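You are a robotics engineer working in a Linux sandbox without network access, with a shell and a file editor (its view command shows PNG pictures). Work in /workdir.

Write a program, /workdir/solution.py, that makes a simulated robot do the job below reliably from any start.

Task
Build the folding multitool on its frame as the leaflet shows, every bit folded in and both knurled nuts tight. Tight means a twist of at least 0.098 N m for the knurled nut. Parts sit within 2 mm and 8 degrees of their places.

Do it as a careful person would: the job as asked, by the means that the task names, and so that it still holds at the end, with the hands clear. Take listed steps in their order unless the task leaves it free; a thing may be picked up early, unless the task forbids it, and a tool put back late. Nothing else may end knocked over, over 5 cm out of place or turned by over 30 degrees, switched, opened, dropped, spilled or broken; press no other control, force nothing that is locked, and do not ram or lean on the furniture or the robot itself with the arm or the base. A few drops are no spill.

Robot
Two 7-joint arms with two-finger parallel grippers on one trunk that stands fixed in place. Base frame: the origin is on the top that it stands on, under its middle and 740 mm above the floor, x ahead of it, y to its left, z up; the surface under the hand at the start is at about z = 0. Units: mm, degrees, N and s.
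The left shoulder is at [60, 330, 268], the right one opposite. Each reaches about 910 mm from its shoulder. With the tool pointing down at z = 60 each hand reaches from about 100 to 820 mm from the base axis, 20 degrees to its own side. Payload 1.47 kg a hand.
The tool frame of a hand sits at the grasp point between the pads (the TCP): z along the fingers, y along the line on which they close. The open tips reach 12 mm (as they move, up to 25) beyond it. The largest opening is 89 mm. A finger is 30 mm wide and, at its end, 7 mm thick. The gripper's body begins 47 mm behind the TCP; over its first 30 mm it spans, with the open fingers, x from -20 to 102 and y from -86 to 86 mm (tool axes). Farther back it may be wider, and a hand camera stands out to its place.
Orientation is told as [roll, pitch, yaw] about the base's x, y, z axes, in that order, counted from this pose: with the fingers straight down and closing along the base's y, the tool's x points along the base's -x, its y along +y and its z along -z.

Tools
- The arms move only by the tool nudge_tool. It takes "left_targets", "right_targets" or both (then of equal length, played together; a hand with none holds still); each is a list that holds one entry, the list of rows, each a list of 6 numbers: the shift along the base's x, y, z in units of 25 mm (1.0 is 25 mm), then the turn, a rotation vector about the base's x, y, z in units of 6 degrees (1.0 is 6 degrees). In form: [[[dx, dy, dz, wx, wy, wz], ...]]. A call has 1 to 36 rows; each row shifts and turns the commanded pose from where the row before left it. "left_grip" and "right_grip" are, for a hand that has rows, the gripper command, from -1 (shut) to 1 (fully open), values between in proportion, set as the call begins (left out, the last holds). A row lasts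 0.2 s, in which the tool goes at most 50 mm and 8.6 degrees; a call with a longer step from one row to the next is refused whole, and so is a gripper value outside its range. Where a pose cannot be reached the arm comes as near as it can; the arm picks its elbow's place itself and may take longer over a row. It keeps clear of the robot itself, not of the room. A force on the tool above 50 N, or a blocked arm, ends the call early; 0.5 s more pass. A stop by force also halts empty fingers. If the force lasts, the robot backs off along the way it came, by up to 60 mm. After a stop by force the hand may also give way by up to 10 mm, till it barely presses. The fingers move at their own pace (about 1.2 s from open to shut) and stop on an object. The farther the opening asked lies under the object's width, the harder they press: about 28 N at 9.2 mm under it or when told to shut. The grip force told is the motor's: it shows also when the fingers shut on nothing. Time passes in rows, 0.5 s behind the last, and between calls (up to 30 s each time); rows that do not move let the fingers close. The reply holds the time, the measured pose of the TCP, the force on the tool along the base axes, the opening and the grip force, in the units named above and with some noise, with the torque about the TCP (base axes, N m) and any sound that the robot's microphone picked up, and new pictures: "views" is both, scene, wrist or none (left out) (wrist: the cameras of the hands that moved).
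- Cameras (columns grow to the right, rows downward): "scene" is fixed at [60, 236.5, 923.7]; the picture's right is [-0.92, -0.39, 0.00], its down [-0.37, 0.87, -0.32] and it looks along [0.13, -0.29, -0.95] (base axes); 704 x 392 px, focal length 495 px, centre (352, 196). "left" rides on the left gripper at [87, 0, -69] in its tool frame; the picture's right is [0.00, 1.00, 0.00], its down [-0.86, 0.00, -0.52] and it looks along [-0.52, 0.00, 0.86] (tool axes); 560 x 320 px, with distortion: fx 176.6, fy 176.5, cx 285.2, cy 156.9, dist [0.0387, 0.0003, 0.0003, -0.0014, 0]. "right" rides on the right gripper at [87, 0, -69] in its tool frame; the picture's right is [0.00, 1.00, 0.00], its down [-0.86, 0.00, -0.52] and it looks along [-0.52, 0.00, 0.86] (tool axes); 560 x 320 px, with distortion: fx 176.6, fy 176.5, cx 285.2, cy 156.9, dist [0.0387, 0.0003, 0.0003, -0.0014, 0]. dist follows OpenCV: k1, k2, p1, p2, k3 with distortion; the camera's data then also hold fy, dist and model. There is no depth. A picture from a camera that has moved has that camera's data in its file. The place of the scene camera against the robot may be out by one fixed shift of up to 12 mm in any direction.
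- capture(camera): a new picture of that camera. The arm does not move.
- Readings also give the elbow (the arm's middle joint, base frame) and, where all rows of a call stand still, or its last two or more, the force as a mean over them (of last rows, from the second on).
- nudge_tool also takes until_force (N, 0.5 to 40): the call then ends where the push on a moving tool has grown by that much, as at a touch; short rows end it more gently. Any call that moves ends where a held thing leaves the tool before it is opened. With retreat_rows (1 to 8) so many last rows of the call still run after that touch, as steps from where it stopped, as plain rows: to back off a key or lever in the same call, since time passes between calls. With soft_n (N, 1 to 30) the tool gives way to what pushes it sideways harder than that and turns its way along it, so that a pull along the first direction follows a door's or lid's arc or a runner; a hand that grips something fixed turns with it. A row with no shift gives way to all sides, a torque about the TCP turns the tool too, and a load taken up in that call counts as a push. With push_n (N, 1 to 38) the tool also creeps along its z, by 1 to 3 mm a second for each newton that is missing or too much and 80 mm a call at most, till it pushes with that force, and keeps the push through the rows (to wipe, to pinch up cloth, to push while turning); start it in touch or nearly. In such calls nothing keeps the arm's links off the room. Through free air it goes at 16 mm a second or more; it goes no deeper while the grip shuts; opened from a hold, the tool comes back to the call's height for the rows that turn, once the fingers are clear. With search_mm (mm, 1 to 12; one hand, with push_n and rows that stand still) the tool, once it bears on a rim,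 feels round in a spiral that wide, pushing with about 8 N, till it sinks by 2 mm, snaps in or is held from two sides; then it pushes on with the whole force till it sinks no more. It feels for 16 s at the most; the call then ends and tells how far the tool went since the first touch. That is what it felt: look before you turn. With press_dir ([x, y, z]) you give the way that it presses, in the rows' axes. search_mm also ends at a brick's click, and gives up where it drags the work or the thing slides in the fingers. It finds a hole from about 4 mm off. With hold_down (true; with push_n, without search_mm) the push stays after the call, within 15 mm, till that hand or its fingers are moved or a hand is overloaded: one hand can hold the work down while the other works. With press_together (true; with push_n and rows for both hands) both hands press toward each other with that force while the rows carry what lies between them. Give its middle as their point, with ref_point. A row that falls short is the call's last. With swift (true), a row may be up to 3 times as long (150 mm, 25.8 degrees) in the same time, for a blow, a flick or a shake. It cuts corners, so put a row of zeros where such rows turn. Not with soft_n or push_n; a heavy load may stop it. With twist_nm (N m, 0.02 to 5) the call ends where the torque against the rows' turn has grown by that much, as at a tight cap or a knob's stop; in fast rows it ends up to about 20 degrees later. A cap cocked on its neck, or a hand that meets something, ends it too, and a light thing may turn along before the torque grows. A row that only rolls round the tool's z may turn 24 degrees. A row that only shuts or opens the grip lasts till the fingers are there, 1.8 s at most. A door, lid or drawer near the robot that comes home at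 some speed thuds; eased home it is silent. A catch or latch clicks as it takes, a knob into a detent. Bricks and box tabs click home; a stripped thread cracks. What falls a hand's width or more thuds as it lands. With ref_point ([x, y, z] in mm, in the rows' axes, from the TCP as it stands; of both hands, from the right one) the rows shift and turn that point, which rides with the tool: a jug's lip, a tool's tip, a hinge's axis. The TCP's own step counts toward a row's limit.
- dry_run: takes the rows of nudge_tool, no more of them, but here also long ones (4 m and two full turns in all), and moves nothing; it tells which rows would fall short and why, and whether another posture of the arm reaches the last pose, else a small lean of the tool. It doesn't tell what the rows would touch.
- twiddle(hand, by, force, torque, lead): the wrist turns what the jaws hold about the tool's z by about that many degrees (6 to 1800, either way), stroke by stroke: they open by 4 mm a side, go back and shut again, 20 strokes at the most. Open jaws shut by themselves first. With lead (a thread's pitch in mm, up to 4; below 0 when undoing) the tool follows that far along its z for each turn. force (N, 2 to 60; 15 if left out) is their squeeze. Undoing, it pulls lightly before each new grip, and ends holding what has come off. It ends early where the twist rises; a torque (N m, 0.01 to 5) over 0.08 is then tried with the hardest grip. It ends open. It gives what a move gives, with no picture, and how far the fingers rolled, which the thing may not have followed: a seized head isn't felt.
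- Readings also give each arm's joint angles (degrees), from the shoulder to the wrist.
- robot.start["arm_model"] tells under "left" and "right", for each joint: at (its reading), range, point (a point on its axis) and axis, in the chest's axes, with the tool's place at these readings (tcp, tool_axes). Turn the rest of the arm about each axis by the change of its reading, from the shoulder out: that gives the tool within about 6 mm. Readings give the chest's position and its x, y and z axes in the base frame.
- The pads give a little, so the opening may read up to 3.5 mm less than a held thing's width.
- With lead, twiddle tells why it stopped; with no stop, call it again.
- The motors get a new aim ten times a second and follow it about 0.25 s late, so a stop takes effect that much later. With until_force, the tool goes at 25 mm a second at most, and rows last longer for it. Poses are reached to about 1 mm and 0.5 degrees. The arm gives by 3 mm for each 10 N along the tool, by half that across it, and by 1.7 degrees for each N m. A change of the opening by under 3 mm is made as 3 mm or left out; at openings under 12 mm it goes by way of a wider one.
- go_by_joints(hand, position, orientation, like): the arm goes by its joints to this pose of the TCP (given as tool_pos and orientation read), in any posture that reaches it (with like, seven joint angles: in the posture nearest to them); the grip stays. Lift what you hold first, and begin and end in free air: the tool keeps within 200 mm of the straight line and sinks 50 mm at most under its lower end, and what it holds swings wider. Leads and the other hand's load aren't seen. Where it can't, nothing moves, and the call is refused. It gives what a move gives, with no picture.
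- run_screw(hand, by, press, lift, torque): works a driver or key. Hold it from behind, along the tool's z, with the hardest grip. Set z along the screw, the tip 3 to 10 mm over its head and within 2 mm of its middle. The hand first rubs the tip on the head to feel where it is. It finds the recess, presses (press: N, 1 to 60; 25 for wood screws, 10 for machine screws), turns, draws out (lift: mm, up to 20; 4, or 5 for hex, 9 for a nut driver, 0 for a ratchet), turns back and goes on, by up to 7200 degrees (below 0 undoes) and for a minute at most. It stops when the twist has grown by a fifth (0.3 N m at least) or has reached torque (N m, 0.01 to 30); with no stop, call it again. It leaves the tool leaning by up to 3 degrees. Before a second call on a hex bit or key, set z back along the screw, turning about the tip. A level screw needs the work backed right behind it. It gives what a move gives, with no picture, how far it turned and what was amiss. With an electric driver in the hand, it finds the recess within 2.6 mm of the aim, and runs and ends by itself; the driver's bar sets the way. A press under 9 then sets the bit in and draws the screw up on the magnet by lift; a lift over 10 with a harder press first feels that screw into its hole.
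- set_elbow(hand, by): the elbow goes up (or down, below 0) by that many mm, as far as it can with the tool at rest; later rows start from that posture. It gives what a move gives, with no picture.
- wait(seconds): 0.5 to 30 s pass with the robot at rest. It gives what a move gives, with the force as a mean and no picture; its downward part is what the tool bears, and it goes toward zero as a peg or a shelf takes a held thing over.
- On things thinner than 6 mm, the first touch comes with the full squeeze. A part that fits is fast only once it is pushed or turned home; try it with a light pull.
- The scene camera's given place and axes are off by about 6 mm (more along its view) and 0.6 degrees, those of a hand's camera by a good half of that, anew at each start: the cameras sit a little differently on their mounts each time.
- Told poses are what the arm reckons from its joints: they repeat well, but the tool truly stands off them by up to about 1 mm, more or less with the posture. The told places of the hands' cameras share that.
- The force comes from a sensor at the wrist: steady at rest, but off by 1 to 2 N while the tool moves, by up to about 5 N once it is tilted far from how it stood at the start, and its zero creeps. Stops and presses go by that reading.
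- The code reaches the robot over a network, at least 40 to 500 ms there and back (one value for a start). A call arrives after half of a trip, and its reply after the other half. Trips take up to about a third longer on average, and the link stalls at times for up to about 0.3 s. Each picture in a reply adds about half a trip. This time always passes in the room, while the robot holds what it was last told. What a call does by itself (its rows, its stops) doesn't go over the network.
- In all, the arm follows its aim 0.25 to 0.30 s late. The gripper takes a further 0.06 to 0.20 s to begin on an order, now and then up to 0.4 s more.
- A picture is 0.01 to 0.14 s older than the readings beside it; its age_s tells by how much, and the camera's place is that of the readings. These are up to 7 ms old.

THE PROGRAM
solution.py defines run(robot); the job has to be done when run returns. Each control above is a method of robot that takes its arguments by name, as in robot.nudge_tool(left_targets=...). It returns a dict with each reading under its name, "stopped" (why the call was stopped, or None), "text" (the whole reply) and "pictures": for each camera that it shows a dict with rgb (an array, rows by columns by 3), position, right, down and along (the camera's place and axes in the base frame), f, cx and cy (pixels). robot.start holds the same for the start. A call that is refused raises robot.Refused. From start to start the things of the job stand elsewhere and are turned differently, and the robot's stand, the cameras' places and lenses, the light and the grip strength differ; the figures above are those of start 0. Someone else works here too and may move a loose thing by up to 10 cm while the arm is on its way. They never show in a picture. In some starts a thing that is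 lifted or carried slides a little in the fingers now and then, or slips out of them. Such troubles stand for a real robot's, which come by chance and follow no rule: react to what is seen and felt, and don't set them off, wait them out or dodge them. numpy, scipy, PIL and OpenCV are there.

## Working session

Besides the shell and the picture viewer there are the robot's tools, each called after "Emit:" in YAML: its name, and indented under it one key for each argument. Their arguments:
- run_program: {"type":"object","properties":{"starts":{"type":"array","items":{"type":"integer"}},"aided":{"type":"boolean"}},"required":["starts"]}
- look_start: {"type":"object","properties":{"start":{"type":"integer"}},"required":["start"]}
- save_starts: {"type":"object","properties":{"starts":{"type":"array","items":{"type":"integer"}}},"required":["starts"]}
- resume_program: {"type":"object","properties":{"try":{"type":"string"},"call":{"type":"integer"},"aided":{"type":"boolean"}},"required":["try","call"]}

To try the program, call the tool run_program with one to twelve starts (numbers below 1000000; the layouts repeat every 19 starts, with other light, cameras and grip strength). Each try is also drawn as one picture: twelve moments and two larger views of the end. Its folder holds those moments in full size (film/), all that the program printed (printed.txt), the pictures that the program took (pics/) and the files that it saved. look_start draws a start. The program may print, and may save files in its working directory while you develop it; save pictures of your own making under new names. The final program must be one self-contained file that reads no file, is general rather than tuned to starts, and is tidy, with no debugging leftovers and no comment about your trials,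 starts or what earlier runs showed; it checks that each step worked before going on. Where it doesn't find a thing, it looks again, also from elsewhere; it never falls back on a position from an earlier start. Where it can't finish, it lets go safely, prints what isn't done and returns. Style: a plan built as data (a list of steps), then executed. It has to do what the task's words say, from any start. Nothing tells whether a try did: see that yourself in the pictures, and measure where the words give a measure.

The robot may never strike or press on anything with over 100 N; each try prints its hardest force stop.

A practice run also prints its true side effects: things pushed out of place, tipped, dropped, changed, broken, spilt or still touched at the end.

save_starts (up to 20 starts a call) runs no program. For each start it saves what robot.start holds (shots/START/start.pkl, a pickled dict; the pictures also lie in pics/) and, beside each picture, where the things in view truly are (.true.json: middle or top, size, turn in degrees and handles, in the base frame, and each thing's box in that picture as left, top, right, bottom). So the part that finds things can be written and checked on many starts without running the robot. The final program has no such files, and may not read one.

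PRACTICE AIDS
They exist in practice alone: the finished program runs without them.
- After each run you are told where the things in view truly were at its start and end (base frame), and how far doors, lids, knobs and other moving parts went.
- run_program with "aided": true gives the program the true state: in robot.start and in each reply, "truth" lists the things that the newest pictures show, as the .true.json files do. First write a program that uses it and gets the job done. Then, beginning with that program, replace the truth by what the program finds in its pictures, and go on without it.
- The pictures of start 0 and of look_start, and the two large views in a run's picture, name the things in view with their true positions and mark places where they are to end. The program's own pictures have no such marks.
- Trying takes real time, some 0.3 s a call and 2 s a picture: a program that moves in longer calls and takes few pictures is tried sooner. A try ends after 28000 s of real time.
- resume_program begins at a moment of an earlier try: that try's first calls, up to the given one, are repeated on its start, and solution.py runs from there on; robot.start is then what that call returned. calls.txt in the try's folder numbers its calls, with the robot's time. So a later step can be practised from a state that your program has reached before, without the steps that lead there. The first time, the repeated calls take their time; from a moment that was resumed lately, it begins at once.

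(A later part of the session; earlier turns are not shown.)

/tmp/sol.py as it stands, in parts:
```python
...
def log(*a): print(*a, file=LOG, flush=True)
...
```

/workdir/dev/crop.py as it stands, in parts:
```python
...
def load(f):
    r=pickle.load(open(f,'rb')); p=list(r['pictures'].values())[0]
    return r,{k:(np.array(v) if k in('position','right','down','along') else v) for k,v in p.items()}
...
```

```bash
cd /workdir; cat dev/show.sh; for s in 38 47; do echo "=== $s"; grep -n -E "^(==|SKEW|TROUBLE|SEAT|LETGO|ON|FELT|SEARCH|EASE)" runs/034_start$s/log.txt | awk '/orange/{f=1} f' | head -48 | cut -c1-190; done
```

```text
#!/bin/bash
grep -vE "^    [lr] t|  view|NOREACH" /workdir/runs/$1/log.txt | cut -c1-${2:-170}
=== 38
485:== thread orange bit 1 4
511:SEAT orange bit [0.37 0.   5.2 ] diff [-0.01  0.26  0.  ] yaw -1.6 merit 0.75 55 TRUEDIFF [0.5 0.3 0.6] t0
519:ON orange bit miss [ 0.08  0.29 -4.8 ]
523:EASE [-0.14 -0.01] dt 2 True
524:LETGO orange bit foot 50.4 F [-0.4, 0.2, -0.2]
528:== straighten orange bit 1
532:SKEW 1.6 t0 56 TRUE [260.0, 6.0, 52.0] y-90.0 t2
533:== thread spacer -1 4
556:SEAT spacer [0.67 0.   5.9 ] diff [ 0.15  0.25 -0.  ] yaw 0.0 merit 0.56 59 TRUEDIFF [-0.4  0.7  0.3] t0
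566:ON spacer miss [ 0.18  0.17 -4.6 ]
570:EASE [0.1  0.01] dt 1 True
571:LETGO spacer foot 50.4 F [-0.3, 0.3, 0.7]
575:== fold_in
591:== thread plate 0 5
616:SEAT plate [0.01 0.   4.5 ] diff [-0.32  0.11  0.  ] yaw -0.1 merit 0.52 64 TRUEDIFF [-0.5 -0.1  0.1] t0
621:SEAT plate [0.01 0.   4.5 ] diff [-0.4   0.17 -0.  ] yaw -0.1 merit 0.57 65 TRUEDIFF [-0.6 -0.2 -0.2] t0
628:ON plate miss [ 0.14 -0.29 -3.6 ]
632:EASE [-0.02 -0.31] dt 2 True
633:LETGO plate foot 55.8 F [-0.4, -0.5, 0.3]
637:== start_nut 1
665:SEAT nut [0.28 0.   8.6 ] diff [0.16 0.04 0.  ] yaw -0.0 merit 0.28 68 TRUEDIFF [-0.2 -0.3  0.2] t0
671:ON nut miss [ 0.29  0.37 -1.4 ]
677:== tighten 1
707:FELT 68.500191908575
708:== start_nut -1
735:SEAT nut [-0.32  0.    8.9 ] diff [ 0.34  0.15 -0.  ] yaw 0.0 merit 0.49 71 TRUEDIFF [ 0.1 -0.3  0.3] t0
741:ON nut miss [-0.24 -0.4  -1.9 ]
747:== tighten -1
777:FELT 68.20007676351185
778:== withdraw
=== 47
446:== thread orange bit 1 4
469:SEAT orange bit [0.2 0.  5.6] diff [-0.45  0.88  0.  ] yaw 1.0 merit 0.68 54 TRUEDIFF [0.5 0.4 0.2] t0
475:ON orange bit miss [-0.01 -0.07 -4.4 ]
479:EASE [ 0.36 -0.18] dt 2 True
480:LETGO orange bit foot 50.9 F [0.6, -0.5, -0.4]
484:== straighten orange bit 1
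488:SKEW -0.6 t5 55 TRUE [259.0, -44.0, 52.0] y-92.0 t2
489:== thread spacer -1 4
513:SEAT spacer [0.24 0.   5.5 ] diff [-0.38  1.02  0.  ] yaw 0.0 merit 0.52 58 TRUEDIFF [ 0.9 -0.2  0.4] t1
519:ON spacer miss [ 0.44  0.3  -5.  ]
523:EASE [-0.02  0.31] dt 2 True
524:LETGO spacer foot 50.2 F [0.5, -0.3, 0.2]
528:== fold_in
544:== thread plate 0 5
569:SEAT plate [0.2 0.  5.1] diff [-0.93 -0.13  0.  ] yaw -0.0 merit 0.55 63 TRUEDIFF [0.1 0.2 0.1] t0
574:SEAT plate [0.2 0.  5.1] diff [-0.97 -0.14  0.  ] yaw -0.0 merit 0.60 64 TRUEDIFF [-0.2  0.3 -0.2] t0
585:SEARCH stopped in row 2 (right hand): it sank and bears again, or is held from two sides; the commanded pose is now the measured one ["right joints allow a turn about the tool's z of: [2
586:ON plate miss [ -0.53  -1.64 -10.6 ]
589:EASE [-0.1   0.13] dt 2 True
590:LETGO plate foot 55.2 F [-0.2, -0.9, 0.1]
594:== start_nut 1
622:TROUBLE the left arm fell short of its aim
623:== recover the left arm fell short of its aim
632:TROUBLE the left arm fell short of its aim
633:== start_nut 1
770:TROUBLE there is no room to lay the nut down
771:== recover there is no room to lay the nut down
780:TROUBLE the left arm fell short of its aim
781:== start_nut 1
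918:TROUBLE there is no room to lay the nut down
919:== recover there is no room to lay the nut down
928:TROUBLE the left arm fell short of its aim
929:== start_nut 1
1066:TROUBLE there is no room to lay the nut down
1067:== recover there is no room to lay the nut down
1076:TROUBLE the left arm fell short of its aim
1077:== start_nut 1
1214:TROUBLE there is no room to lay the nut down
1215:== recover there is no room to lay the nut down
1224:TROUBLE the left arm fell short of its aim
1225:== start_nut 1
1362:TROUBLE there is no room to lay the nut down
1363:== recover there is no room to lay the nut down
1372:TROUBLE the left arm fell short of its aim
1373:== start_nut 1
1510:TROUBLE there is no room to lay the nut down
1511:== recover there is no room to lay the nut down
1520:TROUBLE the left arm fell short of its aim
```

View /workdir/runs/034_start38/film.png

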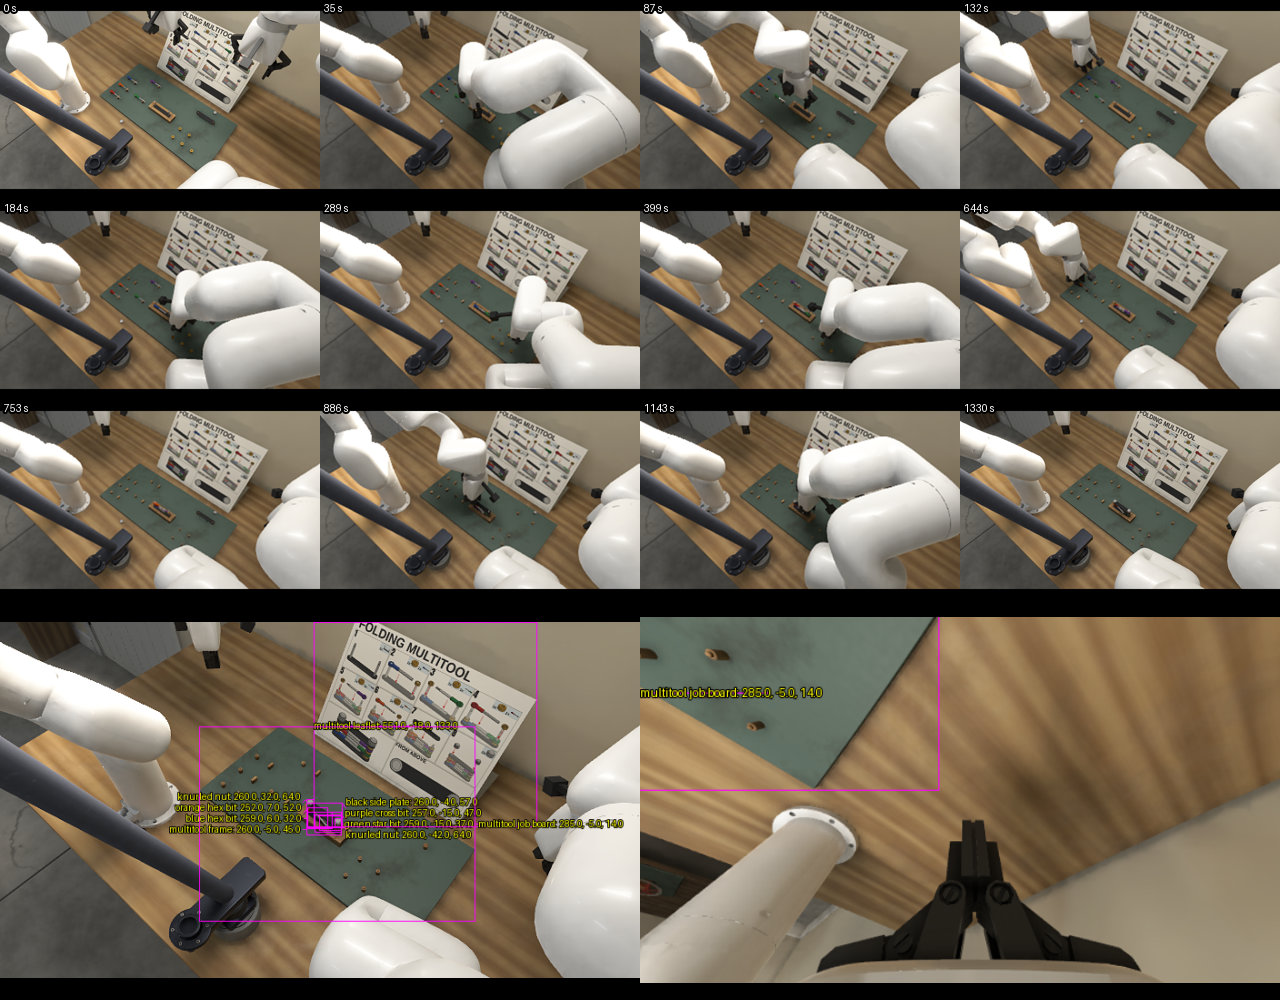

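```bash
cd /workdir && cat > dev/t_yaw.py <<'EOF'
import sys,glob,pickle,re
for d in sorted(glob.glob('/workdir/runs/'+sys.argv[1])):
    step=''; rows=[]; on=False
    for l in open(d+'/log.txt'):
        if l.startswith('=='):
            step=l[3:].strip()[:14]; on=on or 'straighten orange' in l
        if l.startswith('  view') and on:
            n=int(l.split()[1]); T=pickle.load(open(f'{d}/v{n:03d}.pkl','rb'))['truth']
            y={t['name'][0]:round((t['yaw']+180)%180-90) for t in T if 'bit' in t['name']}
            s=' '.join(f'{k}{v}' for k,v in y.items())
            if y and (not rows or rows[-1][1]!=s): rows.append((f'{n}:{step}',s))
    worst=max([abs(int(x)) for r in rows for x in re.findall(r'-?\d+',r[1])] or [0])
    print(d[14:],'worst',worst)
    if worst>=int(sys.argv[2]):
        for r in rows: print('     ',*r)
EOF
python3 dev/t_yaw.py '03[24]*' 5; sed -n 575,590p runs/034_start38/log.txt | cut -c1-150;  sed -n 528,543p runs/034_start47/log.txt | cut -c1-150
```

```text
032_start23 worst 2
032_start25 worst 2
032_start26 worst 8
      73:straighten ora b2 g0 r2 p-2 o8
      74:straighten ora b2 g0 r2 p-2 o1
      80:thread plate 0 b1 g1 r1 p0 o1
      87:start_nut -1 b1 g1 r1 p-2 o1
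032_start27 worst 3
032_start28 worst 1
032_start29 worst 3
032_start30 worst 4
032_start31 worst 2
032_start32 worst 2
032_start34 worst 1
032_start35 worst 2
032_start36 worst 1
034_start38 worst 16
      56:straighten ora b-1 g1 r1 p0 o0
      60:fold_in b-1 g0 r0 p0 o0
      62:thread plate 0 b0 g0 r0 p0 o0
      69:start_nut -1 b-1 g3 r-1 p6 o-16
034_start39 worst 1
034_start40 worst 2
034_start41 worst 1
034_start42 worst 3
034_start43 worst 3
034_start47 worst 26
      55:straighten ora b0 g-1 r-1 p1 o-2
      61:thread plate 0 b0 g0 r0 p0 o1
      65:start_nut 1 b-1 g0 r-1 p0 o-26
034_start52 worst 2
034_start53 worst 1
034_start55 worst 3
034_start56 worst 2
034_start87 worst 1
== fold_in
    l t733 [259.7  45.2  76.3] 90.6 [0.2 0.1] F [-0.2, 0.1, 0.0] M [0.01, -0.05, 0.0] g 20.7 0.1 E [40, 320, 565] J [34, -12, 22, 152, 7, 40, -40] 
    l t734 [259.5  45.   76.2] 90.5 [0.3 0.1] F [-0.2, 0.3, -0.2] M [-0.02, -0.05, 0.0] g 20.7 0.1 E [40, 320, 565] J [34, -12, 22, 152, 7, 40, -39] 
  view 60
POST -1 [259.5  -42.37  65.  ] off [-0.81 -0.52] merit 0.85 60
    l t736 [259.7 119.7  75.4] 90.0 [0. 0.] F [-0.4, 0.3, -0.3] M [-0.02, -0.08, 0.0] g 20.7 0.0 E [-8, 357, 557] J [33, -24, 15, 163, 9, 41, -50] 
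    l t737 [259.5 119.5  75.9] 90.0 [ 0.1 -0. ] F [-0.5, 0.3, -0.2] M [-0.01, -0.08, -0.01] g 20.7 0.1 E [-8, 357, 557] J [33, -24, 15, 162, 9, 41, -5
  view 61
POST 1 [259.39  31.9   65.  ] off [-0.75 -0.25] merit 0.85 61
    l t739 [259.1  -5.8  76. ] 90.2 [0.2 0. ] F [-0.2, 0.6, -0.1] M [-0.05, -0.03, 0.0] g 44.9 0.0 E [73, 294, 563] J [34, -3, 25, 144, 2, 40, -32] 
    l t740 [258.9  -5.4  60.3] 90.2 [0.1 0. ] F [-0.2, 0.1, 0.1] M [0.01, -0.04, 0.01] g 44.9 0.0 E [83, 287, 562] J [34, -1, 25, 144, 1, 37, -31] 
    l t744 [259.6  -4.9  31.4] 90.2 [0.1 0. ] F [-0.3, 0.0, 0.2] M [0.04, -0.06, 0.01] g 44.9 0.1 E [105, 273, 557] J [34, 4, 25, 145, -3, 31, -28] 
    l t746 [259.9  -5.1  31.8] 90.2 [0.1 0. ] F [0.9, 0.3, 0.9] M [0.02, -0.09, -0.01] g 4.4 26.0 E [104, 274, 557] J [34, 4, 25, 145, -4, 31, -28] 
    l t747 [259.5  -4.9  31.6] 90.2 [0.1 0. ] F [-0.4, 0.3, -0.3] M [-0.02, -0.07, 0.0] g 12.9 0.1 E [104, 274, 557] J [34, 4, 25, 145, -4, 31, -28] 
    l t748 [259.7  -5.3  37.7] 90.2 [0.1 0. ] F [-0.6, 0.3, -0.1] M [-0.01, -0.1, 0.0] g 12.9 0.0 E [99, 277, 558] J [34, 3, 25, 145, -2, 32, -29] 
    l t750 [259.1  -4.7  76.1] 90.2 [0.1 0. ] F [-0.3, 0.2, -0.1] M [0.01, -0.07, 0.0] g 12.9 0.1 E [72, 295, 563] J [34, -4, 26, 144, 2, 40, -32] 
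== fold_in
    l t671 [259.2  -5.5  76.2] 90.1 [ 0.3 -0.1] F [0.8, -0.7, 0.2] M [0.11, 0.12, 0.02] g 20.8 0.0 E [73, 294, 563] J [35, -3, 24, 143, 2, 40, -32] 
    l t672 [259.3  -5.4  76.2] 90.0 [ 0.3 -0.1] F [0.7, -0.6, 0.2] M [0.09, 0.11, 0.02] g 20.8 0.0 E [73, 294, 563] J [35, -3, 24, 143, 2, 40, -32] 
  view 59
POST -1 [259.07 -92.39  65.  ] off [-0.66  0.19] merit 0.89 59
    l t673 [259.5  68.6  76. ] 90.0 [0.1 0.3] F [0.5, -0.1, -0.3] M [0.03, 0.07, 0.02] g 20.8 0.0 E [26, 332, 564] J [34, -15, 19, 155, 8, 40, -43] 
    l t674 [259.5  68.4  75.9] 90.0 [0.2 0.3] F [0.6, -0.3, 0.0] M [0.05, 0.09, 0.01] g 20.8 0.1 E [27, 332, 564] J [34, -15, 19, 155, 8, 40, -43] 
  view 60
POST 1 [259.29 -18.36  65.  ] off [-0.32  0.22] merit 0.88 60
    l t678 [258.9 -55.5  76.3] 89.9 [0. 0.] F [0.5, -0.2, -0.3] M [0.03, 0.08, 0.03] g 45.0 0.2 E [104, 269, 556] J [36, 5, 26, 135, -3, 41, -25] 
    l t678 [259.1 -54.8  60.2] 89.9 [-0.1  0. ] F [0.6, -0.6, 0.2] M [0.09, 0.08, 0.03] g 45.0 0.0 E [113, 262, 553] J [37, 7, 26, 136, -5, 38, -24] 
    l t682 [259.1 -55.4  31.6] 89.9 [-0.1  0. ] F [0.3, -0.3, 0.1] M [0.05, 0.04, 0.03] g 45.0 0.0 E [130, 249, 546] J [37, 12, 25, 136, -9, 34, -21] 
    l t684 [259.5 -55.5  31.9] 89.9 [-0.1 -0.1] F [1.4, -0.8, 1.0] M [0.05, 0.03, 0.02] g 4.3 26.1 E [130, 249, 546] J [37, 11, 25, 136, -9, 34, -21] 
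    l t685 [258.9 -55.1  31.5] 89.9 [-0.  -0.1] F [0.5, -0.4, -0.1] M [0.07, 0.09, 0.03] g 12.7 0.1 E [130, 249, 546] J [37, 11, 25, 136, -9, 34, -21]
    l t686 [258.8 -55.1  37.8] 89.9 [-0.1 -0.1] F [0.5, -0.3, -0.3] M [0.05, 0.07, 0.02] g 12.7 0.2 E [126, 252, 548] J [37, 10, 25, 136, -8, 34, -22]
    l t688 [258.4 -54.8  76.6] 89.9 [-0.1 -0.1] F [0.7, -0.3, -0.2] M [0.05, 0.11, 0.02] g 12.7 0.1 E [103, 269, 556] J [36, 5, 27, 135, -3, 41, -25] 
```

```bash
cd /workdir && sed -n 620,708p runs/034_start38/log.txt | cut -c1-200 | sed 's/ E \[.*J \[[^]]*\]//'; echo; sed -n 573,634p runs/034_start47/log.txt | cut -c1-200; python3 - <<'EOF'
import pickle
for s,ns in ((38,range(62,72)),(47,range(61,68))):
  for n in ns:
    try: T=pickle.load(open(f'/workdir/runs/034_start{s}/v{n:03d}.pkl','rb'))['truth']
    except Exception: continue
    print(s,n,[(t['name'][:6],t['centre'],t['yaw'],t['tilt']) for t in T if t['name'][:3] in('ora','pur','bla')])
EOF
```

```text
POST -1 [259.81 -41.11  65.  ] off [-0.49  0.74] merit 0.84 65
SEAT plate [0.01 0.   4.5 ] diff [-0.4   0.17 -0.  ] yaw -0.1 merit 0.57 65 TRUEDIFF [-0.6 -0.2 -0.2] t0
    r t785 [259.7  -3.6  75.7] -89.8 [0.1 0.1] F [-0.3, -0.4, -0.3] M [0.08, -0.02, -0.01] g 16.0 27.8 
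    r t786 [259.9  -3.7  70.5] -89.8 [0.1 0.1] F [-0.5, -0.1, 0.5] M [0.02, -0.06, 0.0] g 16.0 28.1 
    r t788 [260.   -3.7  70.6] -89.9 [0.1 0.1] F [-0.2, 0.0, 0.3] M [0.01, -0.02, 0.0] g 16.0 28.1 
    r t789 [260.2  -4.2  67. ] -89.9 [0.1 0.1] F [-0.3, -0.1, 0.0] M [0.05, -0.04, 0.0] g 16.0 27.9 
    r t791 [260.2  -4.4  63.5] -89.8 [0.1 0.1] F [-0.4, -0.4, 0.3] M [0.07, -0.03, 0.0] g 16.0 27.6 stopped in row 7 (right hand): the force on the to
    r t792 [260.   -4.5  60.9] -89.9 [0.1 0.1] F [-0.6, -0.6, 0.1] M [0.1, -0.08, 0.0] g 16.0 27.7 
ON plate miss [ 0.14 -0.29 -3.6 ]
    r t793 [260.4  -4.4  58.2] -89.9 [0.1 0.1] F [-0.6, -0.6, 0.0] M [0.1, -0.07, 0.0] g 16.0 28.1 
    r t795 [260.1  -4.7  55.2] -89.9 [0.1 0.1] F [-0.3, -0.4, 0.2] M [0.07, -0.03, 0.01] g 16.0 28.2 
    r t796 [260.1  -4.6  55.3] -89.9 [0.1 0.1] F [-0.4, -0.5, 0.3] M [0.09, -0.03, 0.0] g 16.0 27.5 
EASE [-0.02 -0.31] dt 2 True
LETGO plate foot 55.8 F [-0.4, -0.5, 0.3]
    r t797 [260.1  -4.6  55.3] -89.9 [0.1 0.1] F [-0.5, -0.4, 0.5] M [0.07, -0.05, 0.0] g 24.1 0.0 
    r t799 [260.2  -4.7  61. ] -89.9 [0.1 0.1] F [-0.1, -0.5, 0.3] M [0.1, 0.0, -0.01] g 24.1 0.2 
    r t800 [260.   -4.3  75.8] -89.8 [0.1 0.1] F [-0.2, -0.3, 0.0] M [0.07, -0.02, -0.01] g 24.1 0.1 
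== start_nut 1
    r t803 [ 350.6 -400.8  169.2] -135.1 [-0.  -0.1] F [-0.5, -0.8, 0.3] M [0.15, -0.05, 0.0] g 24.1 0.0 
GRASP left [123.65  98.24   6.  ] 83 lean 0 gap 22 cost 3.6 True
    l t806 [276.2 285.7 126. ] 90.6 [ 0.  -0.1] F [-0.4, 0.1, -0.2] M [0.03, -0.06, 0.01] g 22.1 0.0 
    l t808 [190.3 151.5  75.5] 38.5 [0.2 0.3] F [0.0, 0.1, 0.2] M [0.03, -0.01, 0.01] g 22.1 0.1 
    l t809 [191.5 151.9  76.6] 38.7 [0.1 0.3] F [-0.5, 0.1, 0.0] M [0.02, -0.09, 0.01] g 22.1 0.0 
  view 66
    l t811 [122.3  97.9  76. ] 83.5 [0.  0.3] F [-0.4, 0.4, 0.0] M [-0.02, -0.08, 0.0] g 22.1 0.0 
    l t812 [122.5  98.1  76. ] 83.4 [0.  0.3] F [-0.4, 0.1, -0.1] M [0.03, -0.09, 0.01] g 22.1 0.0 
  view 67
MEAS nut 0 True 1.88 [119.12  99.41  10.5 ] y0.0 t0.0 [66, 67] TRUE [119.0, 100.0, 5.0] y-78.0 t0
GRASP left [119.12  99.41   1.5 ] 85 lean 0 gap 27 cost -1.3 True
    l t816 [118.9  98.5  76. ] 85.0 [-0.  -0.4] F [-0.1, -0.1, -0.1] M [0.06, -0.03, 0.01] g 26.9 0.1 
    l t817 [118.9  98.5  76. ] 85.0 [-0.  -0.4] F [0.0, 0.3, 0.1] M [0.01, -0.01, 0.01] g 26.9 0.0 
    l t820 [118.6  99.3  17. ] 85.0 [-0.1  0.1] F [-0.4, 0.1, 0.0] M [0.01, -0.08, 0.02] g 26.9 0.1 
    l t822 [118.6  99.1  11.3] 85.0 [-0.1  0.1] F [-0.1, 0.1, -0.2] M [0.02, -0.03, 0.01] g 26.9 0.1 
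    l t824 [119.6  99.8  12.1] 85.0 [-0.1  0.1] F [-0.3, 0.1, -0.2] M [0.02, -0.06, 0.02] g 26.9 0.0 
    l t826 [118.6  99.5  11.9] 84.7 [ 0.1 -0.1] F [-0.1, 0.3, -0.2] M [0.0, -0.04, 0.02] g 26.9 0.1 
    l t828 [118.7  99.5  11.5] 84.7 [ 0.1 -0.1] F [-0.1, 0.3, 0.0] M [0.0, -0.04, 0.01] g 26.9 0.0 
    l t830 [119.   99.1   2. ] 84.7 [ 0.1 -0.1] F [-0.4, 0.1, -0.1] M [0.02, -0.08, 0.02] g 26.9 0.0 
    l t832 [119.   99.1   1.9] 84.7 [ 0.1 -0.1] F [-0.4, 0.1, 0.2] M [0.02, -0.08, 0.02] g 15.3 28.0 
    l t833 [119.1  99.4   4.9] 84.7 [ 0.1 -0.1] F [-0.2, 0.4, -0.3] M [-0.02, -0.06, 0.02] g 15.3 27.6 
    l t834 [119.3  99.1  10.8] 84.7 [ 0.1 -0.1] F [-0.3, 0.4, -0.3] M [-0.01, -0.07, 0.01] g 15.3 27.9 
    l t836 [118.7  99.7  78.4] 84.7 [ 0.1 -0.1] F [0.0, 0.5, -0.2] M [-0.03, -0.01, 0.02] g 15.3 28.3 
    l t838 [261.  119.7  77.7] 90.1 [0.2 0.3] F [-0.4, 0.1, -0.3] M [0.02, -0.07, 0.02] g 15.3 27.8 
    l t839 [259.7 118.9  76.5] 90.0 [0.2 0.3] F [-0.5, 0.1, -0.3] M [0.03, -0.09, 0.02] g 15.3 28.2 
  view 68
POST 1 [259.05  32.02  65.  ] off [-1.09 -0.13] merit 0.74 68
SEAT nut [0.28 0.   8.6 ] diff [0.16 0.04 0.  ] yaw -0.0 merit 0.28 68 TRUEDIFF [-0.2 -0.3  0.2] t0
    l t841 [259.2  31.9  77.8] 90.1 [-0.2 -0. ] F [-0.2, 0.3, -0.5] M [0.0, -0.05, 0.02] g 15.3 28.0 
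    l t842 [258.9  31.7  73.1] 90.1 [-0.1 -0. ] F [-0.3, 0.3, -0.4] M [0.0, -0.07, 0.03] g 15.3 27.5 
    l t844 [258.9  31.5  73.3] 90.1 [-0.2 -0. ] F [-0.2, 0.4, -0.4] M [-0.02, -0.05, 0.02] g 15.3 27.7 
    l t845 [259.3  31.5  69.6] 90.0 [-0.1  0. ] F [-0.2, 0.2, -0.1] M [0.02, -0.05, 0.02] g 15.3 27.5 
    l t847 [259.3  32.1  65.5] 90.1 [-0.2 -0.1] F [0.4, 0.2, 0.3] M [-0.01, -0.06, 0.03] g 15.3 27.8 stopped in row 8 (left hand): the force on the too
ON nut miss [ 0.29  0.37 -1.4 ]
    l t886 [260.   31.4  64.7] 90.3 [0.1 0.3] F [-0.1, 0.3, -0.2] M [0.0, -0.04, 0.02] g 24.5 0.0  fingers rolled: 540.0
    l t887 [259.8  31.5  65.8] 90.3 [0.1 0.3] F [-0.3, 0.4, -0.1] M [-0.02, -0.06, 0.01] g 24.5 0.2 
    l t888 [259.8  31.6  65.7] 90.3 [0.1 0.3] F [-0.3, 0.4, -0.5] M [-0.02, -0.07, 0.01] g 32.3 0.1 
    l t890 [259.8  31.5  71.6] 90.3 [0.1 0.3] F [-0.2, 0.1, -0.1] M [0.02, -0.04, 0.01] g 32.3 0.0 
    l t891 [259.9  31.5  76.7] 90.3 [0.1 0.3] F [0.0, 0.2, -0.5] M [0.0, -0.02, 0.01] g 32.3 0.1 
== tighten 1
    l t892 [259.2  32.5  76.5] 89.8 [0.1 0.3] F [-0.1, 0.3, -0.3] M [-0.01, -0.03, 0.01] g 26.5 0.0 
    l t893 [259.2  32.5  76.4] 89.8 [0.1 0.3] F [0.0, 0.3, -0.1] M [-0.02, 0.0, 0.01] g 26.5 0.0 
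    l t894 [259.1  32.4  71.7] 89.8 [0.1 0.4] F [-0.1, 0.3, -0.2] M [0.0, -0.04, 0.02] g 26.5 0.0 
    l t896 [258.6  31.4  72.7] 90.3 [-0.3 -0. ] F [-0.3, 0.2, -0.2] M [0.0, -0.06, 0.02] g 26.5 0.1 
    l t898 [259.6  32.1  71.5] 90.3 [ 0.  -0.4] F [-0.4, 0.4, 0.1] M [-0.02, -0.07, 0.02] g 26.5 0.0 
    l t900 [259.   31.9  72.7] 90.0 [0.2 0.1] F [-0.3, 0.2, 0.1] M [0.0, -0.06, 0.02] g 26.5 0.1 
    l t903 [258.7  32.4  61.8] 90.0 [0.2 0.1] F [-0.1, 0.3, 0.0] M [0.0, -0.03, 0.02] g 26.5 0.0 
    l t904 [258.6  32.4  60.6] 90.0 [0.2 0.1] F [-0.1, 0.2, 0.0] M [0.01, -0.03, 0.02] g 26.5 0.0 
    l t943 [260.4  32.4  59. ] 89.6 [ 0.7 -0. ] F [-0.2, 0.3, 0.2] M [-0.01, -0.05, 0.02] g 24.1 0.0  fingers rolled: 540.0
    l t944 [259.3  31.8  61.1] 89.6 [0. 0.] F [-0.3, 0.4, -0.2] M [-0.02, -0.06, 0.01] g 24.1 0.1 
    l t982 [259.8  31.7  59.3] 89.6 [-0.2  0.4] F [-0.3, 0.3, -0.4] M [0.0, -0.06, 0.02] g 24.1 0.0  fingers rolled: 540.0
    l t984 [258.5  32.   61.7] 89.6 [ 0.1 -0. ] F [0.1, 0.2, -0.1] M [0.01, 0.0, 0.02] g 24.5 0.0 
    l t1029 [259.8  31.6  59.3] 105.4 [-0.4  0.4] F [-0.2, 0.6, -0.4] M [-0.06, -0.05, 0.01] g 24.1 0.0 the twist at the wrist rose to the torque asked
    l t1030 [259.1  32.   60.5] 105.3 [-0.1 -0. ] F [-0.1, 0.2, -0.2] M [0.0, -0.04, 0.01] g 24.1 0.1 
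    l t1040 [260.2  31.7  60.3] 15.5 [-0.   0.1] F [-0.1, 0.5, -0.5] M [-0.03, -0.04, 0.01] g 23.5 0.0  fingers rolled: 90.0
    l t1040 [258.5  31.7  60.2] 15.5 [-0.   0.1] F [-0.2, 0.7, 0.0] M [-0.05, -0.05, 0.0] g 23.5 0.0 
    l t1053 [258.4  31.7  60. ] 11.4 [-0.   0.2] F [-0.2, 0.6, -0.5] M [-0.04, -0.04, 0.01] g 24.5 0.0 the twist at the wrist rose to the torque asked
    l t1054 [258.6  31.7  61.1] 11.4 [-0.   0.2] F [-0.3, 0.1, -0.2] M [0.03, -0.07, 0.01] g 24.5 0.1 
    l t1055 [258.6  31.7  61. ] 11.4 [-0.   0.2] F [0.0, 0.3, -0.3] M [0.01, -0.02, 0.0] g 32.3 0.0 
    l t1056 [258.7  31.9  67.6] 11.4 [-0.1  0.1] F [-0.3, 0.3, -0.2] M [-0.01, -0.07, 0.01] g 32.3 0.0 
    l t1057 [258.9  31.3  76. ] 11.4 [-0.1  0.2] F [-0.1, 0.5, -0.3] M [-0.04, -0.04, 0.01] g 32.3 0.1 
    l t1059 [258.9  31.4  75.9] 11.4 [-0.   0.2] F [-0.4, 0.4, -0.4] M [-0.02, -0.07, 0.01] g 0.0 22.7 
    l t1060 [258.9  31.4  75.9] 11.4 [-0.   0.2] F [-0.2, 0.5, -0.4] M [-0.04, -0.05, 0.01] g 0.0 22.6 
    l t1061 [259.8  32.   72.5] 11.4 [-0.   0.2] F [-0.2, 0.3, -0.2] M [-0.01, -0.05, 0.01] g 0.0 22.6 
    l t1063 [258.5  31.9  72.8] 11.4 [ 0.3 -0.1] F [-0.1, 0.5, 0.0] M [-0.03, -0.03, 0.0] g 0.0 22.9 
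    l t1065 [259.3  32.2  71.9] 11.4 [-0.1 -0.2] F [-0.3, 0.2, 0.1] M [0.0, -0.07, 0.02] g 0.0 22.5 
    l t1067 [259.4  32.2  68.5] 11.4 [-0.1 -0.2] F [-0.2, 0.3, 0.5] M [0.02, -0.03, 0.02] g 0.0 21.9 stopped in row 7 (left hand): the force on the to
    l t1068 [258.8  32.1  74.6] 11.4 [-0.2 -0.2] F [-0.4, 0.3, 0.0] M [0.0, -0.08, 0.01] g 0.0 22.6 
    l t1069 [258.8  31.8  75.7] 11.4 [-0.2 -0.2] F [-0.4, 0.4, 0.2] M [-0.02, -0.08, 0.01] g 0.0 22.5 
FELT 68.500191908575
== start_nut -1

POST -1 [259.81 -91.19  65.  ] off [0.08 1.38] merit 0.92 64
SEAT plate [0.2 0.  5.1] diff [-0.97 -0.14  0.  ] yaw -0.0 merit 0.60 64 TRUEDIFF [-0.2  0.3 -0.2] t0
    r t727 [260.  -53.6  75.4] -90.3 [-0.1  0.2] F [-0.1, -1.0, -0.1] M [0.14, -0.01, -0.02] g 16.1 27.9 E [39, -327, 565] J [38, -12, 17, 153, 6, 39, -40] 
    r t728 [260.2 -54.1  70.7] -90.3 [-0.1  0.2] F [0.0, -1.0, -0.3] M [0.13, 0.0, -0.01] g 16.1 28.0 E [42, -324, 565] J [37, -12, 17, 153, 6, 38, -40] 
    r t730 [260.2 -54.   70.8] -90.4 [-0.1  0.2] F [0.0, -1.1, -0.2] M [0.15, 0.0, -0.01] g 16.1 27.9 E [42, -324, 565] J [37, -12, 17, 153, 6, 38, -40] 
    r t732 [260.3 -53.6  66.6] -90.4 [-0.1  0.2] F [0.0, -0.9, -0.2] M [0.13, -0.01, -0.01] g 16.1 28.2 E [45, -322, 565] J [37, -11, 17, 154, 6, 37, -40] 
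    r t733 [260.1 -54.8  65.9] -89.9 [-0.2 -0.3] F [0.4, -0.9, -0.2] M [0.12, 0.05, -0.02] g 16.1 27.4 E [44, -322, 565] J [37, -11, 18, 154, 5, 37, -40] 
    r t735 [259.7 -53.4  66.3] -89.8 [-0.   0.1] F [-0.2, -0.7, 0.1] M [0.09, -0.02, -0.01] g 16.1 27.7 E [45, -322, 565] J [37, -11, 17, 154, 6, 37, -40] 
    r t737 [259.8 -53.5  66. ] -90.3 [0.  0.1] F [-0.1, -1.1, 0.0] M [0.16, -0.01, -0.01] g 16.1 27.2 E [45, -322, 565] J [37, -11, 17, 154, 6, 37, -40] 
    r t739 [260.  -54.1  63.3] -90.3 [0.  0.1] F [-0.2, -1.2, 0.4] M [0.11, -0.04, -0.01] g 16.1 27.6 E [47, -320, 565] J [37, -11, 17, 154, 5, 36, -40] stopped in row 6 (right hand): the force on the
    r t741 [260.1 -54.2  63.1] -90.3 [0.  0.1] F [0.0, -1.3, 0.4] M [0.12, 0.01, -0.01] g 16.1 28.3 E [47, -320, 565] J [37, -11, 17, 154, 5, 36, -40] stopped in row 4 (right hand): the force on the t
    r t744 [259.4 -55.5  53.3] -90.4 [-0.2  0.3] F [0.1, -1.1, 1.4] M [0.1, 0.0, -0.01] g 16.1 28.4 E [54, -315, 565] J [37, -9, 18, 154, 5, 35, -39] stopped in row 2 (right hand): it sank and bears a
SEARCH stopped in row 2 (right hand): it sank and bears again, or is held from two sides; the commanded pose is now the measured one ["right joints allow a turn about the tool's z of: [250.0, -140.0]"
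ON plate miss [ -0.53  -1.64 -10.6 ]
    r t745 [259.7 -55.3  54.1] -90.3 [-0.1  0.3] F [-0.3, -0.9, 0.2] M [0.16, -0.07, -0.02] g 16.1 28.5 E [53, -316, 565] J [37, -9, 18, 154, 5, 35, -40] 
    r t747 [259.8 -55.3  54.1] -90.3 [-0.1  0.3] F [-0.2, -0.9, 0.1] M [0.13, -0.04, -0.02] g 16.1 28.0 E [53, -316, 565] J [37, -9, 18, 154, 5, 35, -40] 
EASE [-0.1   0.13] dt 2 True
LETGO plate foot 55.2 F [-0.2, -0.9, 0.1]
    r t748 [259.7 -55.3  54. ] -90.3 [-0.1  0.3] F [-0.2, -1.1, 0.3] M [0.16, -0.03, -0.02] g 24.8 0.0 E [53, -315, 565] J [37, -9, 18, 154, 5, 35, -40] 
    r t749 [259.8 -55.1  60. ] -90.3 [-0.1  0.2] F [-0.1, -1.0, 0.1] M [0.15, -0.01, -0.02] g 25.1 0.1 E [49, -319, 565] J [37, -10, 17, 154, 5, 36, -40] 
    r t750 [259.6 -55.   75.9] -90.3 [-0.1  0.3] F [-0.2, -1.3, 0.2] M [0.18, -0.02, -0.03] g 24.8 0.2 E [38, -328, 565] J [37, -13, 17, 153, 6, 40, -40] 
== start_nut 1
    r t754 [ 349.6 -400.1  169.6] -135.2 [ 0.1 -0. ] F [-0.1, -1.0, 0.4] M [0.15, -0.02, -0.01] g 24.8 0.0 E [-60, -348, 540] J [2, -34, -15, 152, -9, 61, -50] 
GRASP left [ 122.04 -171.33    6.  ] 84 lean 0 gap 27 cost 5.3 True
    l t757 [240.6 158.  123.3] 109.1 [0. 0.] F [1.0, -0.4, 0.2] M [0.06, 0.14, 0.02] g 26.7 0.1 E [-78, 406, 520] J [32, -42, 12, 165, 9, 56, -35] 
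    l t759 [131.3 -85.5  76.7] 83.8 [-0.1  0.1] F [0.6, -0.4, -0.1] M [0.06, 0.09, 0.01] g 26.7 0.1 E [79, 268, 559] J [44, 3, 36, 137, -2, 40, -14] 
    l t760 [131.6 -85.2  76.7] 83.8 [-0.1  0. ] F [0.4, -0.3, 0.0] M [0.05, 0.06, 0.02] g 26.7 0.0 E [79, 268, 559] J [44, 3, 36, 137, -2, 40, -14] 
  view 65
    l t762 [ 122.4 -171.2   76.5] 83.8 [-0.1  0.1] F [0.7, -0.4, -0.1] M [0.06, 0.12, 0.03] g 26.7 0.2 E [126, 205, 530] J [50, 19, 35, 118, -15, 46, -3] 
    l t763 [ 122.3 -171.    76.1] 83.8 [-0.1  0.1] F [0.7, -0.6, -0.3] M [0.09, 0.11, 0.03] g 26.7 0.0 E [126, 205, 530] J [50, 19, 35, 118, -15, 46, -3] 
  view 66
MEAS nut 0 True 1.83 [ 117.17 -175.33   10.5 ] y0.0 t0.0 [65, 66] TRUE [118.0, -175.0, 5.0] y-43.0 t0
  NOREACH left 3 [ 117. -175.    2.] 85 [-0.  0.  0.] left hand would fall short: row 1, 2 (row 1: the arm would meet the other arm; short by 5.0 mm and 1.0 degrees; no clear posture reaches the last 
GRASP left [ 117.17 -175.33    1.5 ] 100 lean 0 gap 27 cost 4.4 True
    l t768 [ 118.4 -175.3   76.8] 96.9 [-0.   0.1] F [0.8, 0.0, -0.3] M [-0.01, 0.11, 0.03] g 26.7 0.0 E [123, 202, 529] J [53, 20, 32, 118, -14, 47, 10] 
    l t769 [ 118.4 -175.2   76.7] 97.3 [-0.   0.1] F [0.9, -0.6, -0.1] M [0.08, 0.13, 0.03] g 26.7 0.1 E [122, 202, 529] J [53, 20, 32, 118, -14, 47, 11] 
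    l t772 [ 118.2 -175.    17.2] 97.3 [-0.   0.1] F [0.6, -0.5, -0.3] M [0.07, 0.1, 0.03] g 26.7 0.0 E [137, 174, 510] J [55, 27, 29, 119, -20, 39, 15] 
    l t774 [ 117.9 -174.8   11.8] 97.8 [-0.   0.1] F [0.6, -0.2, -0.4] M [0.02, 0.09, 0.03] g 26.7 0.0 E [138, 171, 507] J [56, 27, 28, 119, -20, 38, 16] 
    l t776 [ 117.7 -175.3   11.4] 99.0 [0.1 0.1] F [0.6, -0.6, 0.0] M [0.08, 0.09, 0.02] g 26.7 0.0 E [138, 170, 507] J [56, 27, 28, 119, -20, 38, 17] 
    l t778 [ 117.5 -174.8   12.2] 99.5 [ 0.1 -0.3] F [0.7, -0.2, 0.2] M [0.03, 0.11, 0.03] g 26.7 0.1 E [136, 171, 508] J [56, 27, 28, 119, -21, 39, 18] 
    l t780 [ 116.8 -175.5   11.8] 99.8 [ 0.1 -0.1] F [0.5, -0.3, -0.1] M [0.05, 0.07, 0.03] g 26.7 0.0 E [137, 170, 507] J [56, 27, 28, 119, -20, 38, 18] 
    l t783 [ 117.  -175.4    0.7] 99.8 [ 0.1 -0.1] F [0.7, -0.2, -0.2] M [0.03, 0.11, 0.03] g 26.7 0.0 E [139, 165, 503] J [57, 29, 27, 119, -21, 37, 18] 
    l t784 [ 117.  -175.5    0.8] 99.8 [ 0.1 -0.1] F [0.8, -0.1, -0.1] M [0.02, 0.13, 0.03] g 15.5 27.7 E [139, 165, 503] J [57, 29, 27, 119, -21, 37, 18] 
    l t786 [ 117.1 -175.4    4. ] 99.8 [ 0.1 -0.1] F [0.9, -0.6, -0.6] M [0.09, 0.14, 0.02] g 15.5 28.2 E [138, 166, 504] J [57, 28, 27, 119, -21, 38, 18] 
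    l t787 [ 117.1 -175.1    9.7] 99.8 [ 0.1 -0.1] F [0.5, -0.7, 0.0] M [0.1, 0.07, 0.03] g 15.5 27.7 E [137, 169, 507] J [56, 28, 28, 119, -20, 38, 18] 
    l t788 [ 116.4 -175.4   64. ] 99.8 [ 0.1 -0.1] F [0.7, -0.6, -0.3] M [0.08, 0.1, 0.02] g 15.5 28.0 E [124, 195, 526] J [54, 21, 31, 118, -15, 45, 14] 
    l t789 [ 116.4 -175.4   63.7] 99.8 [ 0.1 -0.1] F [0.6, -0.6, -0.4] M [0.07, 0.09, 0.03] g 15.5 27.5 E [125, 195, 526] J [54, 21, 31, 118, -15, 45, 14] 
    l t790 [ 116.4 -175.4   63.7] 99.8 [ 0.1 -0.1] F [0.7, -0.3, -0.4] M [0.04, 0.12, 0.01] g 15.5 28.3 E [124, 195, 526] J [54, 21, 31, 118, -15, 45, 14] 
    l t791 [ 116.4 -175.4   63.7] 99.8 [ 0.1 -0.1] F [0.8, -0.5, -0.3] M [0.07, 0.13, 0.02] g 15.5 28.1 E [124, 195, 526] J [54, 21, 31, 118, -15, 45, 14] 
TROUBLE the left arm fell short of its aim
== recover the left arm fell short of its aim
    l t792 [ 116.3 -175.3   64.8] 99.8 [ 0.1 -0.1] F [0.7, -0.5, -0.1] M [0.07, 0.11, 0.02] g 15.5 27.2 E [124, 196, 526] J [54, 21, 31, 118, -15, 45, 14] 
    l t793 [ 116.3 -175.3   64.7] 99.8 [ 0.1 -0.1] F [0.6, -0.4, -0.3] M [0.06, 0.1, 0.02] g 15.5 28.0 E [124, 196, 526] J [54, 21, 31, 118, -15, 45, 14] 
    l t794 [ 116.3 -175.3   64.7] 99.8 [ 0.1 -0.1] F [0.6, -0.4, -0.1] M [0.05, 0.09, 0.02] g 15.5 27.8 E [124, 196, 526] J [54, 21, 31, 118, -15, 45, 14] 
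    l t794 [ 116.3 -175.3   64.7] 99.8 [ 0.1 -0.1] F [0.8, -0.2, -0.1] M [0.03, 0.12, 0.02] g 15.5 27.7 E [124, 196, 526] J [54, 21, 31, 118, -15, 45, 14] 
    l t795 [ 116.3 -175.3   64.7] 99.8 [ 0.1 -0.1] F [0.7, -0.5, -0.2] M [0.08, 0.11, 0.02] g 15.5 27.8 E [124, 196, 526] J [54, 21, 31, 118, -15, 45, 14] 
    l t796 [ 116.3 -175.3   64.7] 99.8 [ 0.1 -0.1] F [0.8, -0.3, -0.2] M [0.05, 0.13, 0.02] g 15.5 27.8 E [124, 196, 526] J [54, 21, 31, 118, -15, 45, 14] 
    l t797 [ 116.3 -175.3   64.7] 99.8 [ 0.1 -0.1] F [0.7, -0.5, -0.3] M [0.07, 0.1, 0.02] g 15.5 27.7 E [124, 196, 526] J [54, 21, 31, 118, -15, 45, 14] 
    l t798 [ 116.3 -175.3   64.7] 99.8 [ 0.1 -0.1] F [0.7, -0.3, -0.3] M [0.04, 0.11, 0.02] g 15.5 28.6 E [124, 196, 526] J [54, 21, 31, 118, -15, 45, 14] 
TROUBLE the left arm fell short of its aim
== start_nut 1
  NOREACH left 3 [350. -56.  11.] 90 [ 0.  0. -0.] left hand would fall short: row 1 (row 1: the arm would meet the other arm; short by 12.0 mm and 0.0 degrees; another posture of the arm reaches the 
38 62 [('purple', [260.0, -15.0, 46.0], 90.0, 1), ('orange', [260.0, 6.0, 52.0], -90.0, 2), ('black ', [355.0, -165.0, 23.0], -90.0, 0)]
38 63 [('purple', [260.0, -15.0, 46.0], 90.0, 1), ('orange', [260.0, 6.0, 52.0], -90.0, 2), ('black ', [355.0, -165.0, 23.0], -90.0, 0)]
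38 64 [('purple', [260.0, -15.0, 46.0], 90.0, 1), ('orange', [260.0, 6.0, 52.0], -90.0, 2), ('black ', [260.0, -54.0, 78.0], -90.0, 0)]
38 65 [('purple', [260.0, -15.0, 46.0], 90.0, 1), ('orange', [260.0, 6.0, 52.0], -90.0, 2), ('black ', [260.0, -128.0, 78.0], -90.0, 0)]
38 66 [('purple', [260.0, -15.0, 46.0], 90.0, 1), ('orange', [260.0, 6.0, 52.0], -90.0, 1), ('black ', [260.0, -4.0, 57.0], -90.0, 0)]
38 67 [('purple', [260.0, -15.0, 46.0], 90.0, 1), ('orange', [260.0, 6.0, 52.0], -90.0, 1), ('black ', [260.0, -4.0, 57.0], -90.0, 0)]
38 68 [('purple', [260.0, -15.0, 46.0], 90.0, 1), ('orange', [260.0, 6.0, 52.0], -90.0, 1), ('black ', [260.0, -4.0, 57.0], -90.0, 0)]
38 69 [('purple', [258.0, -16.0, 47.0], 96.0, 0), ('orange', [252.0, 6.0, 52.0], -106.0, 0), ('black ', [260.0, -5.0, 57.0], -89.0, 0)]
38 70 [('purple', [258.0, -16.0, 47.0], 96.0, 0), ('orange', [252.0, 6.0, 52.0], -106.0, 0), ('black ', [260.0, -5.0, 57.0], -89.0, 0)]
38 71 [('purple', [258.0, -16.0, 47.0], 96.0, 0), ('orange', [252.0, 6.0, 52.0], -106.0, 0), ('black ', [260.0, -5.0, 57.0], -89.0, 0)]
47 61 [('purple', [260.0, -65.0, 46.0], 90.0, 1), ('orange', [260.0, -44.0, 52.0], -89.0, 2), ('black ', [355.0, -215.0, 23.0], -90.0, 0)]
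47 62 [('purple', [260.0, -65.0, 46.0], 90.0, 1), ('orange', [260.0, -44.0, 52.0], -89.0, 2), ('black ', [355.0, -215.0, 23.0], -90.0, 0)]
47 63 [('purple', [260.0, -65.0, 46.0], 90.0, 1), ('orange', [260.0, -44.0, 52.0], -89.0, 2), ('black ', [260.0, -106.0, 79.0], -90.0, 0)]
47 64 [('purple', [260.0, -65.0, 46.0], 90.0, 1), ('orange', [260.0, -44.0, 52.0], -89.0, 2), ('black ', [260.0, -180.0, 79.0], -90.0, 0)]
47 65 [('purple', [260.0, -65.0, 47.0], 90.0, 0), ('orange', [248.0, -42.0, 51.0], -116.0, 2), ('black ', [260.0, -55.0, 57.0], -90.0, 0)]
47 66 [('purple', [260.0, -65.0, 47.0], 90.0, 0), ('orange', [248.0, -42.0, 51.0], -116.0, 2), ('black ', [260.0, -55.0, 57.0], -90.0, 0)]
```

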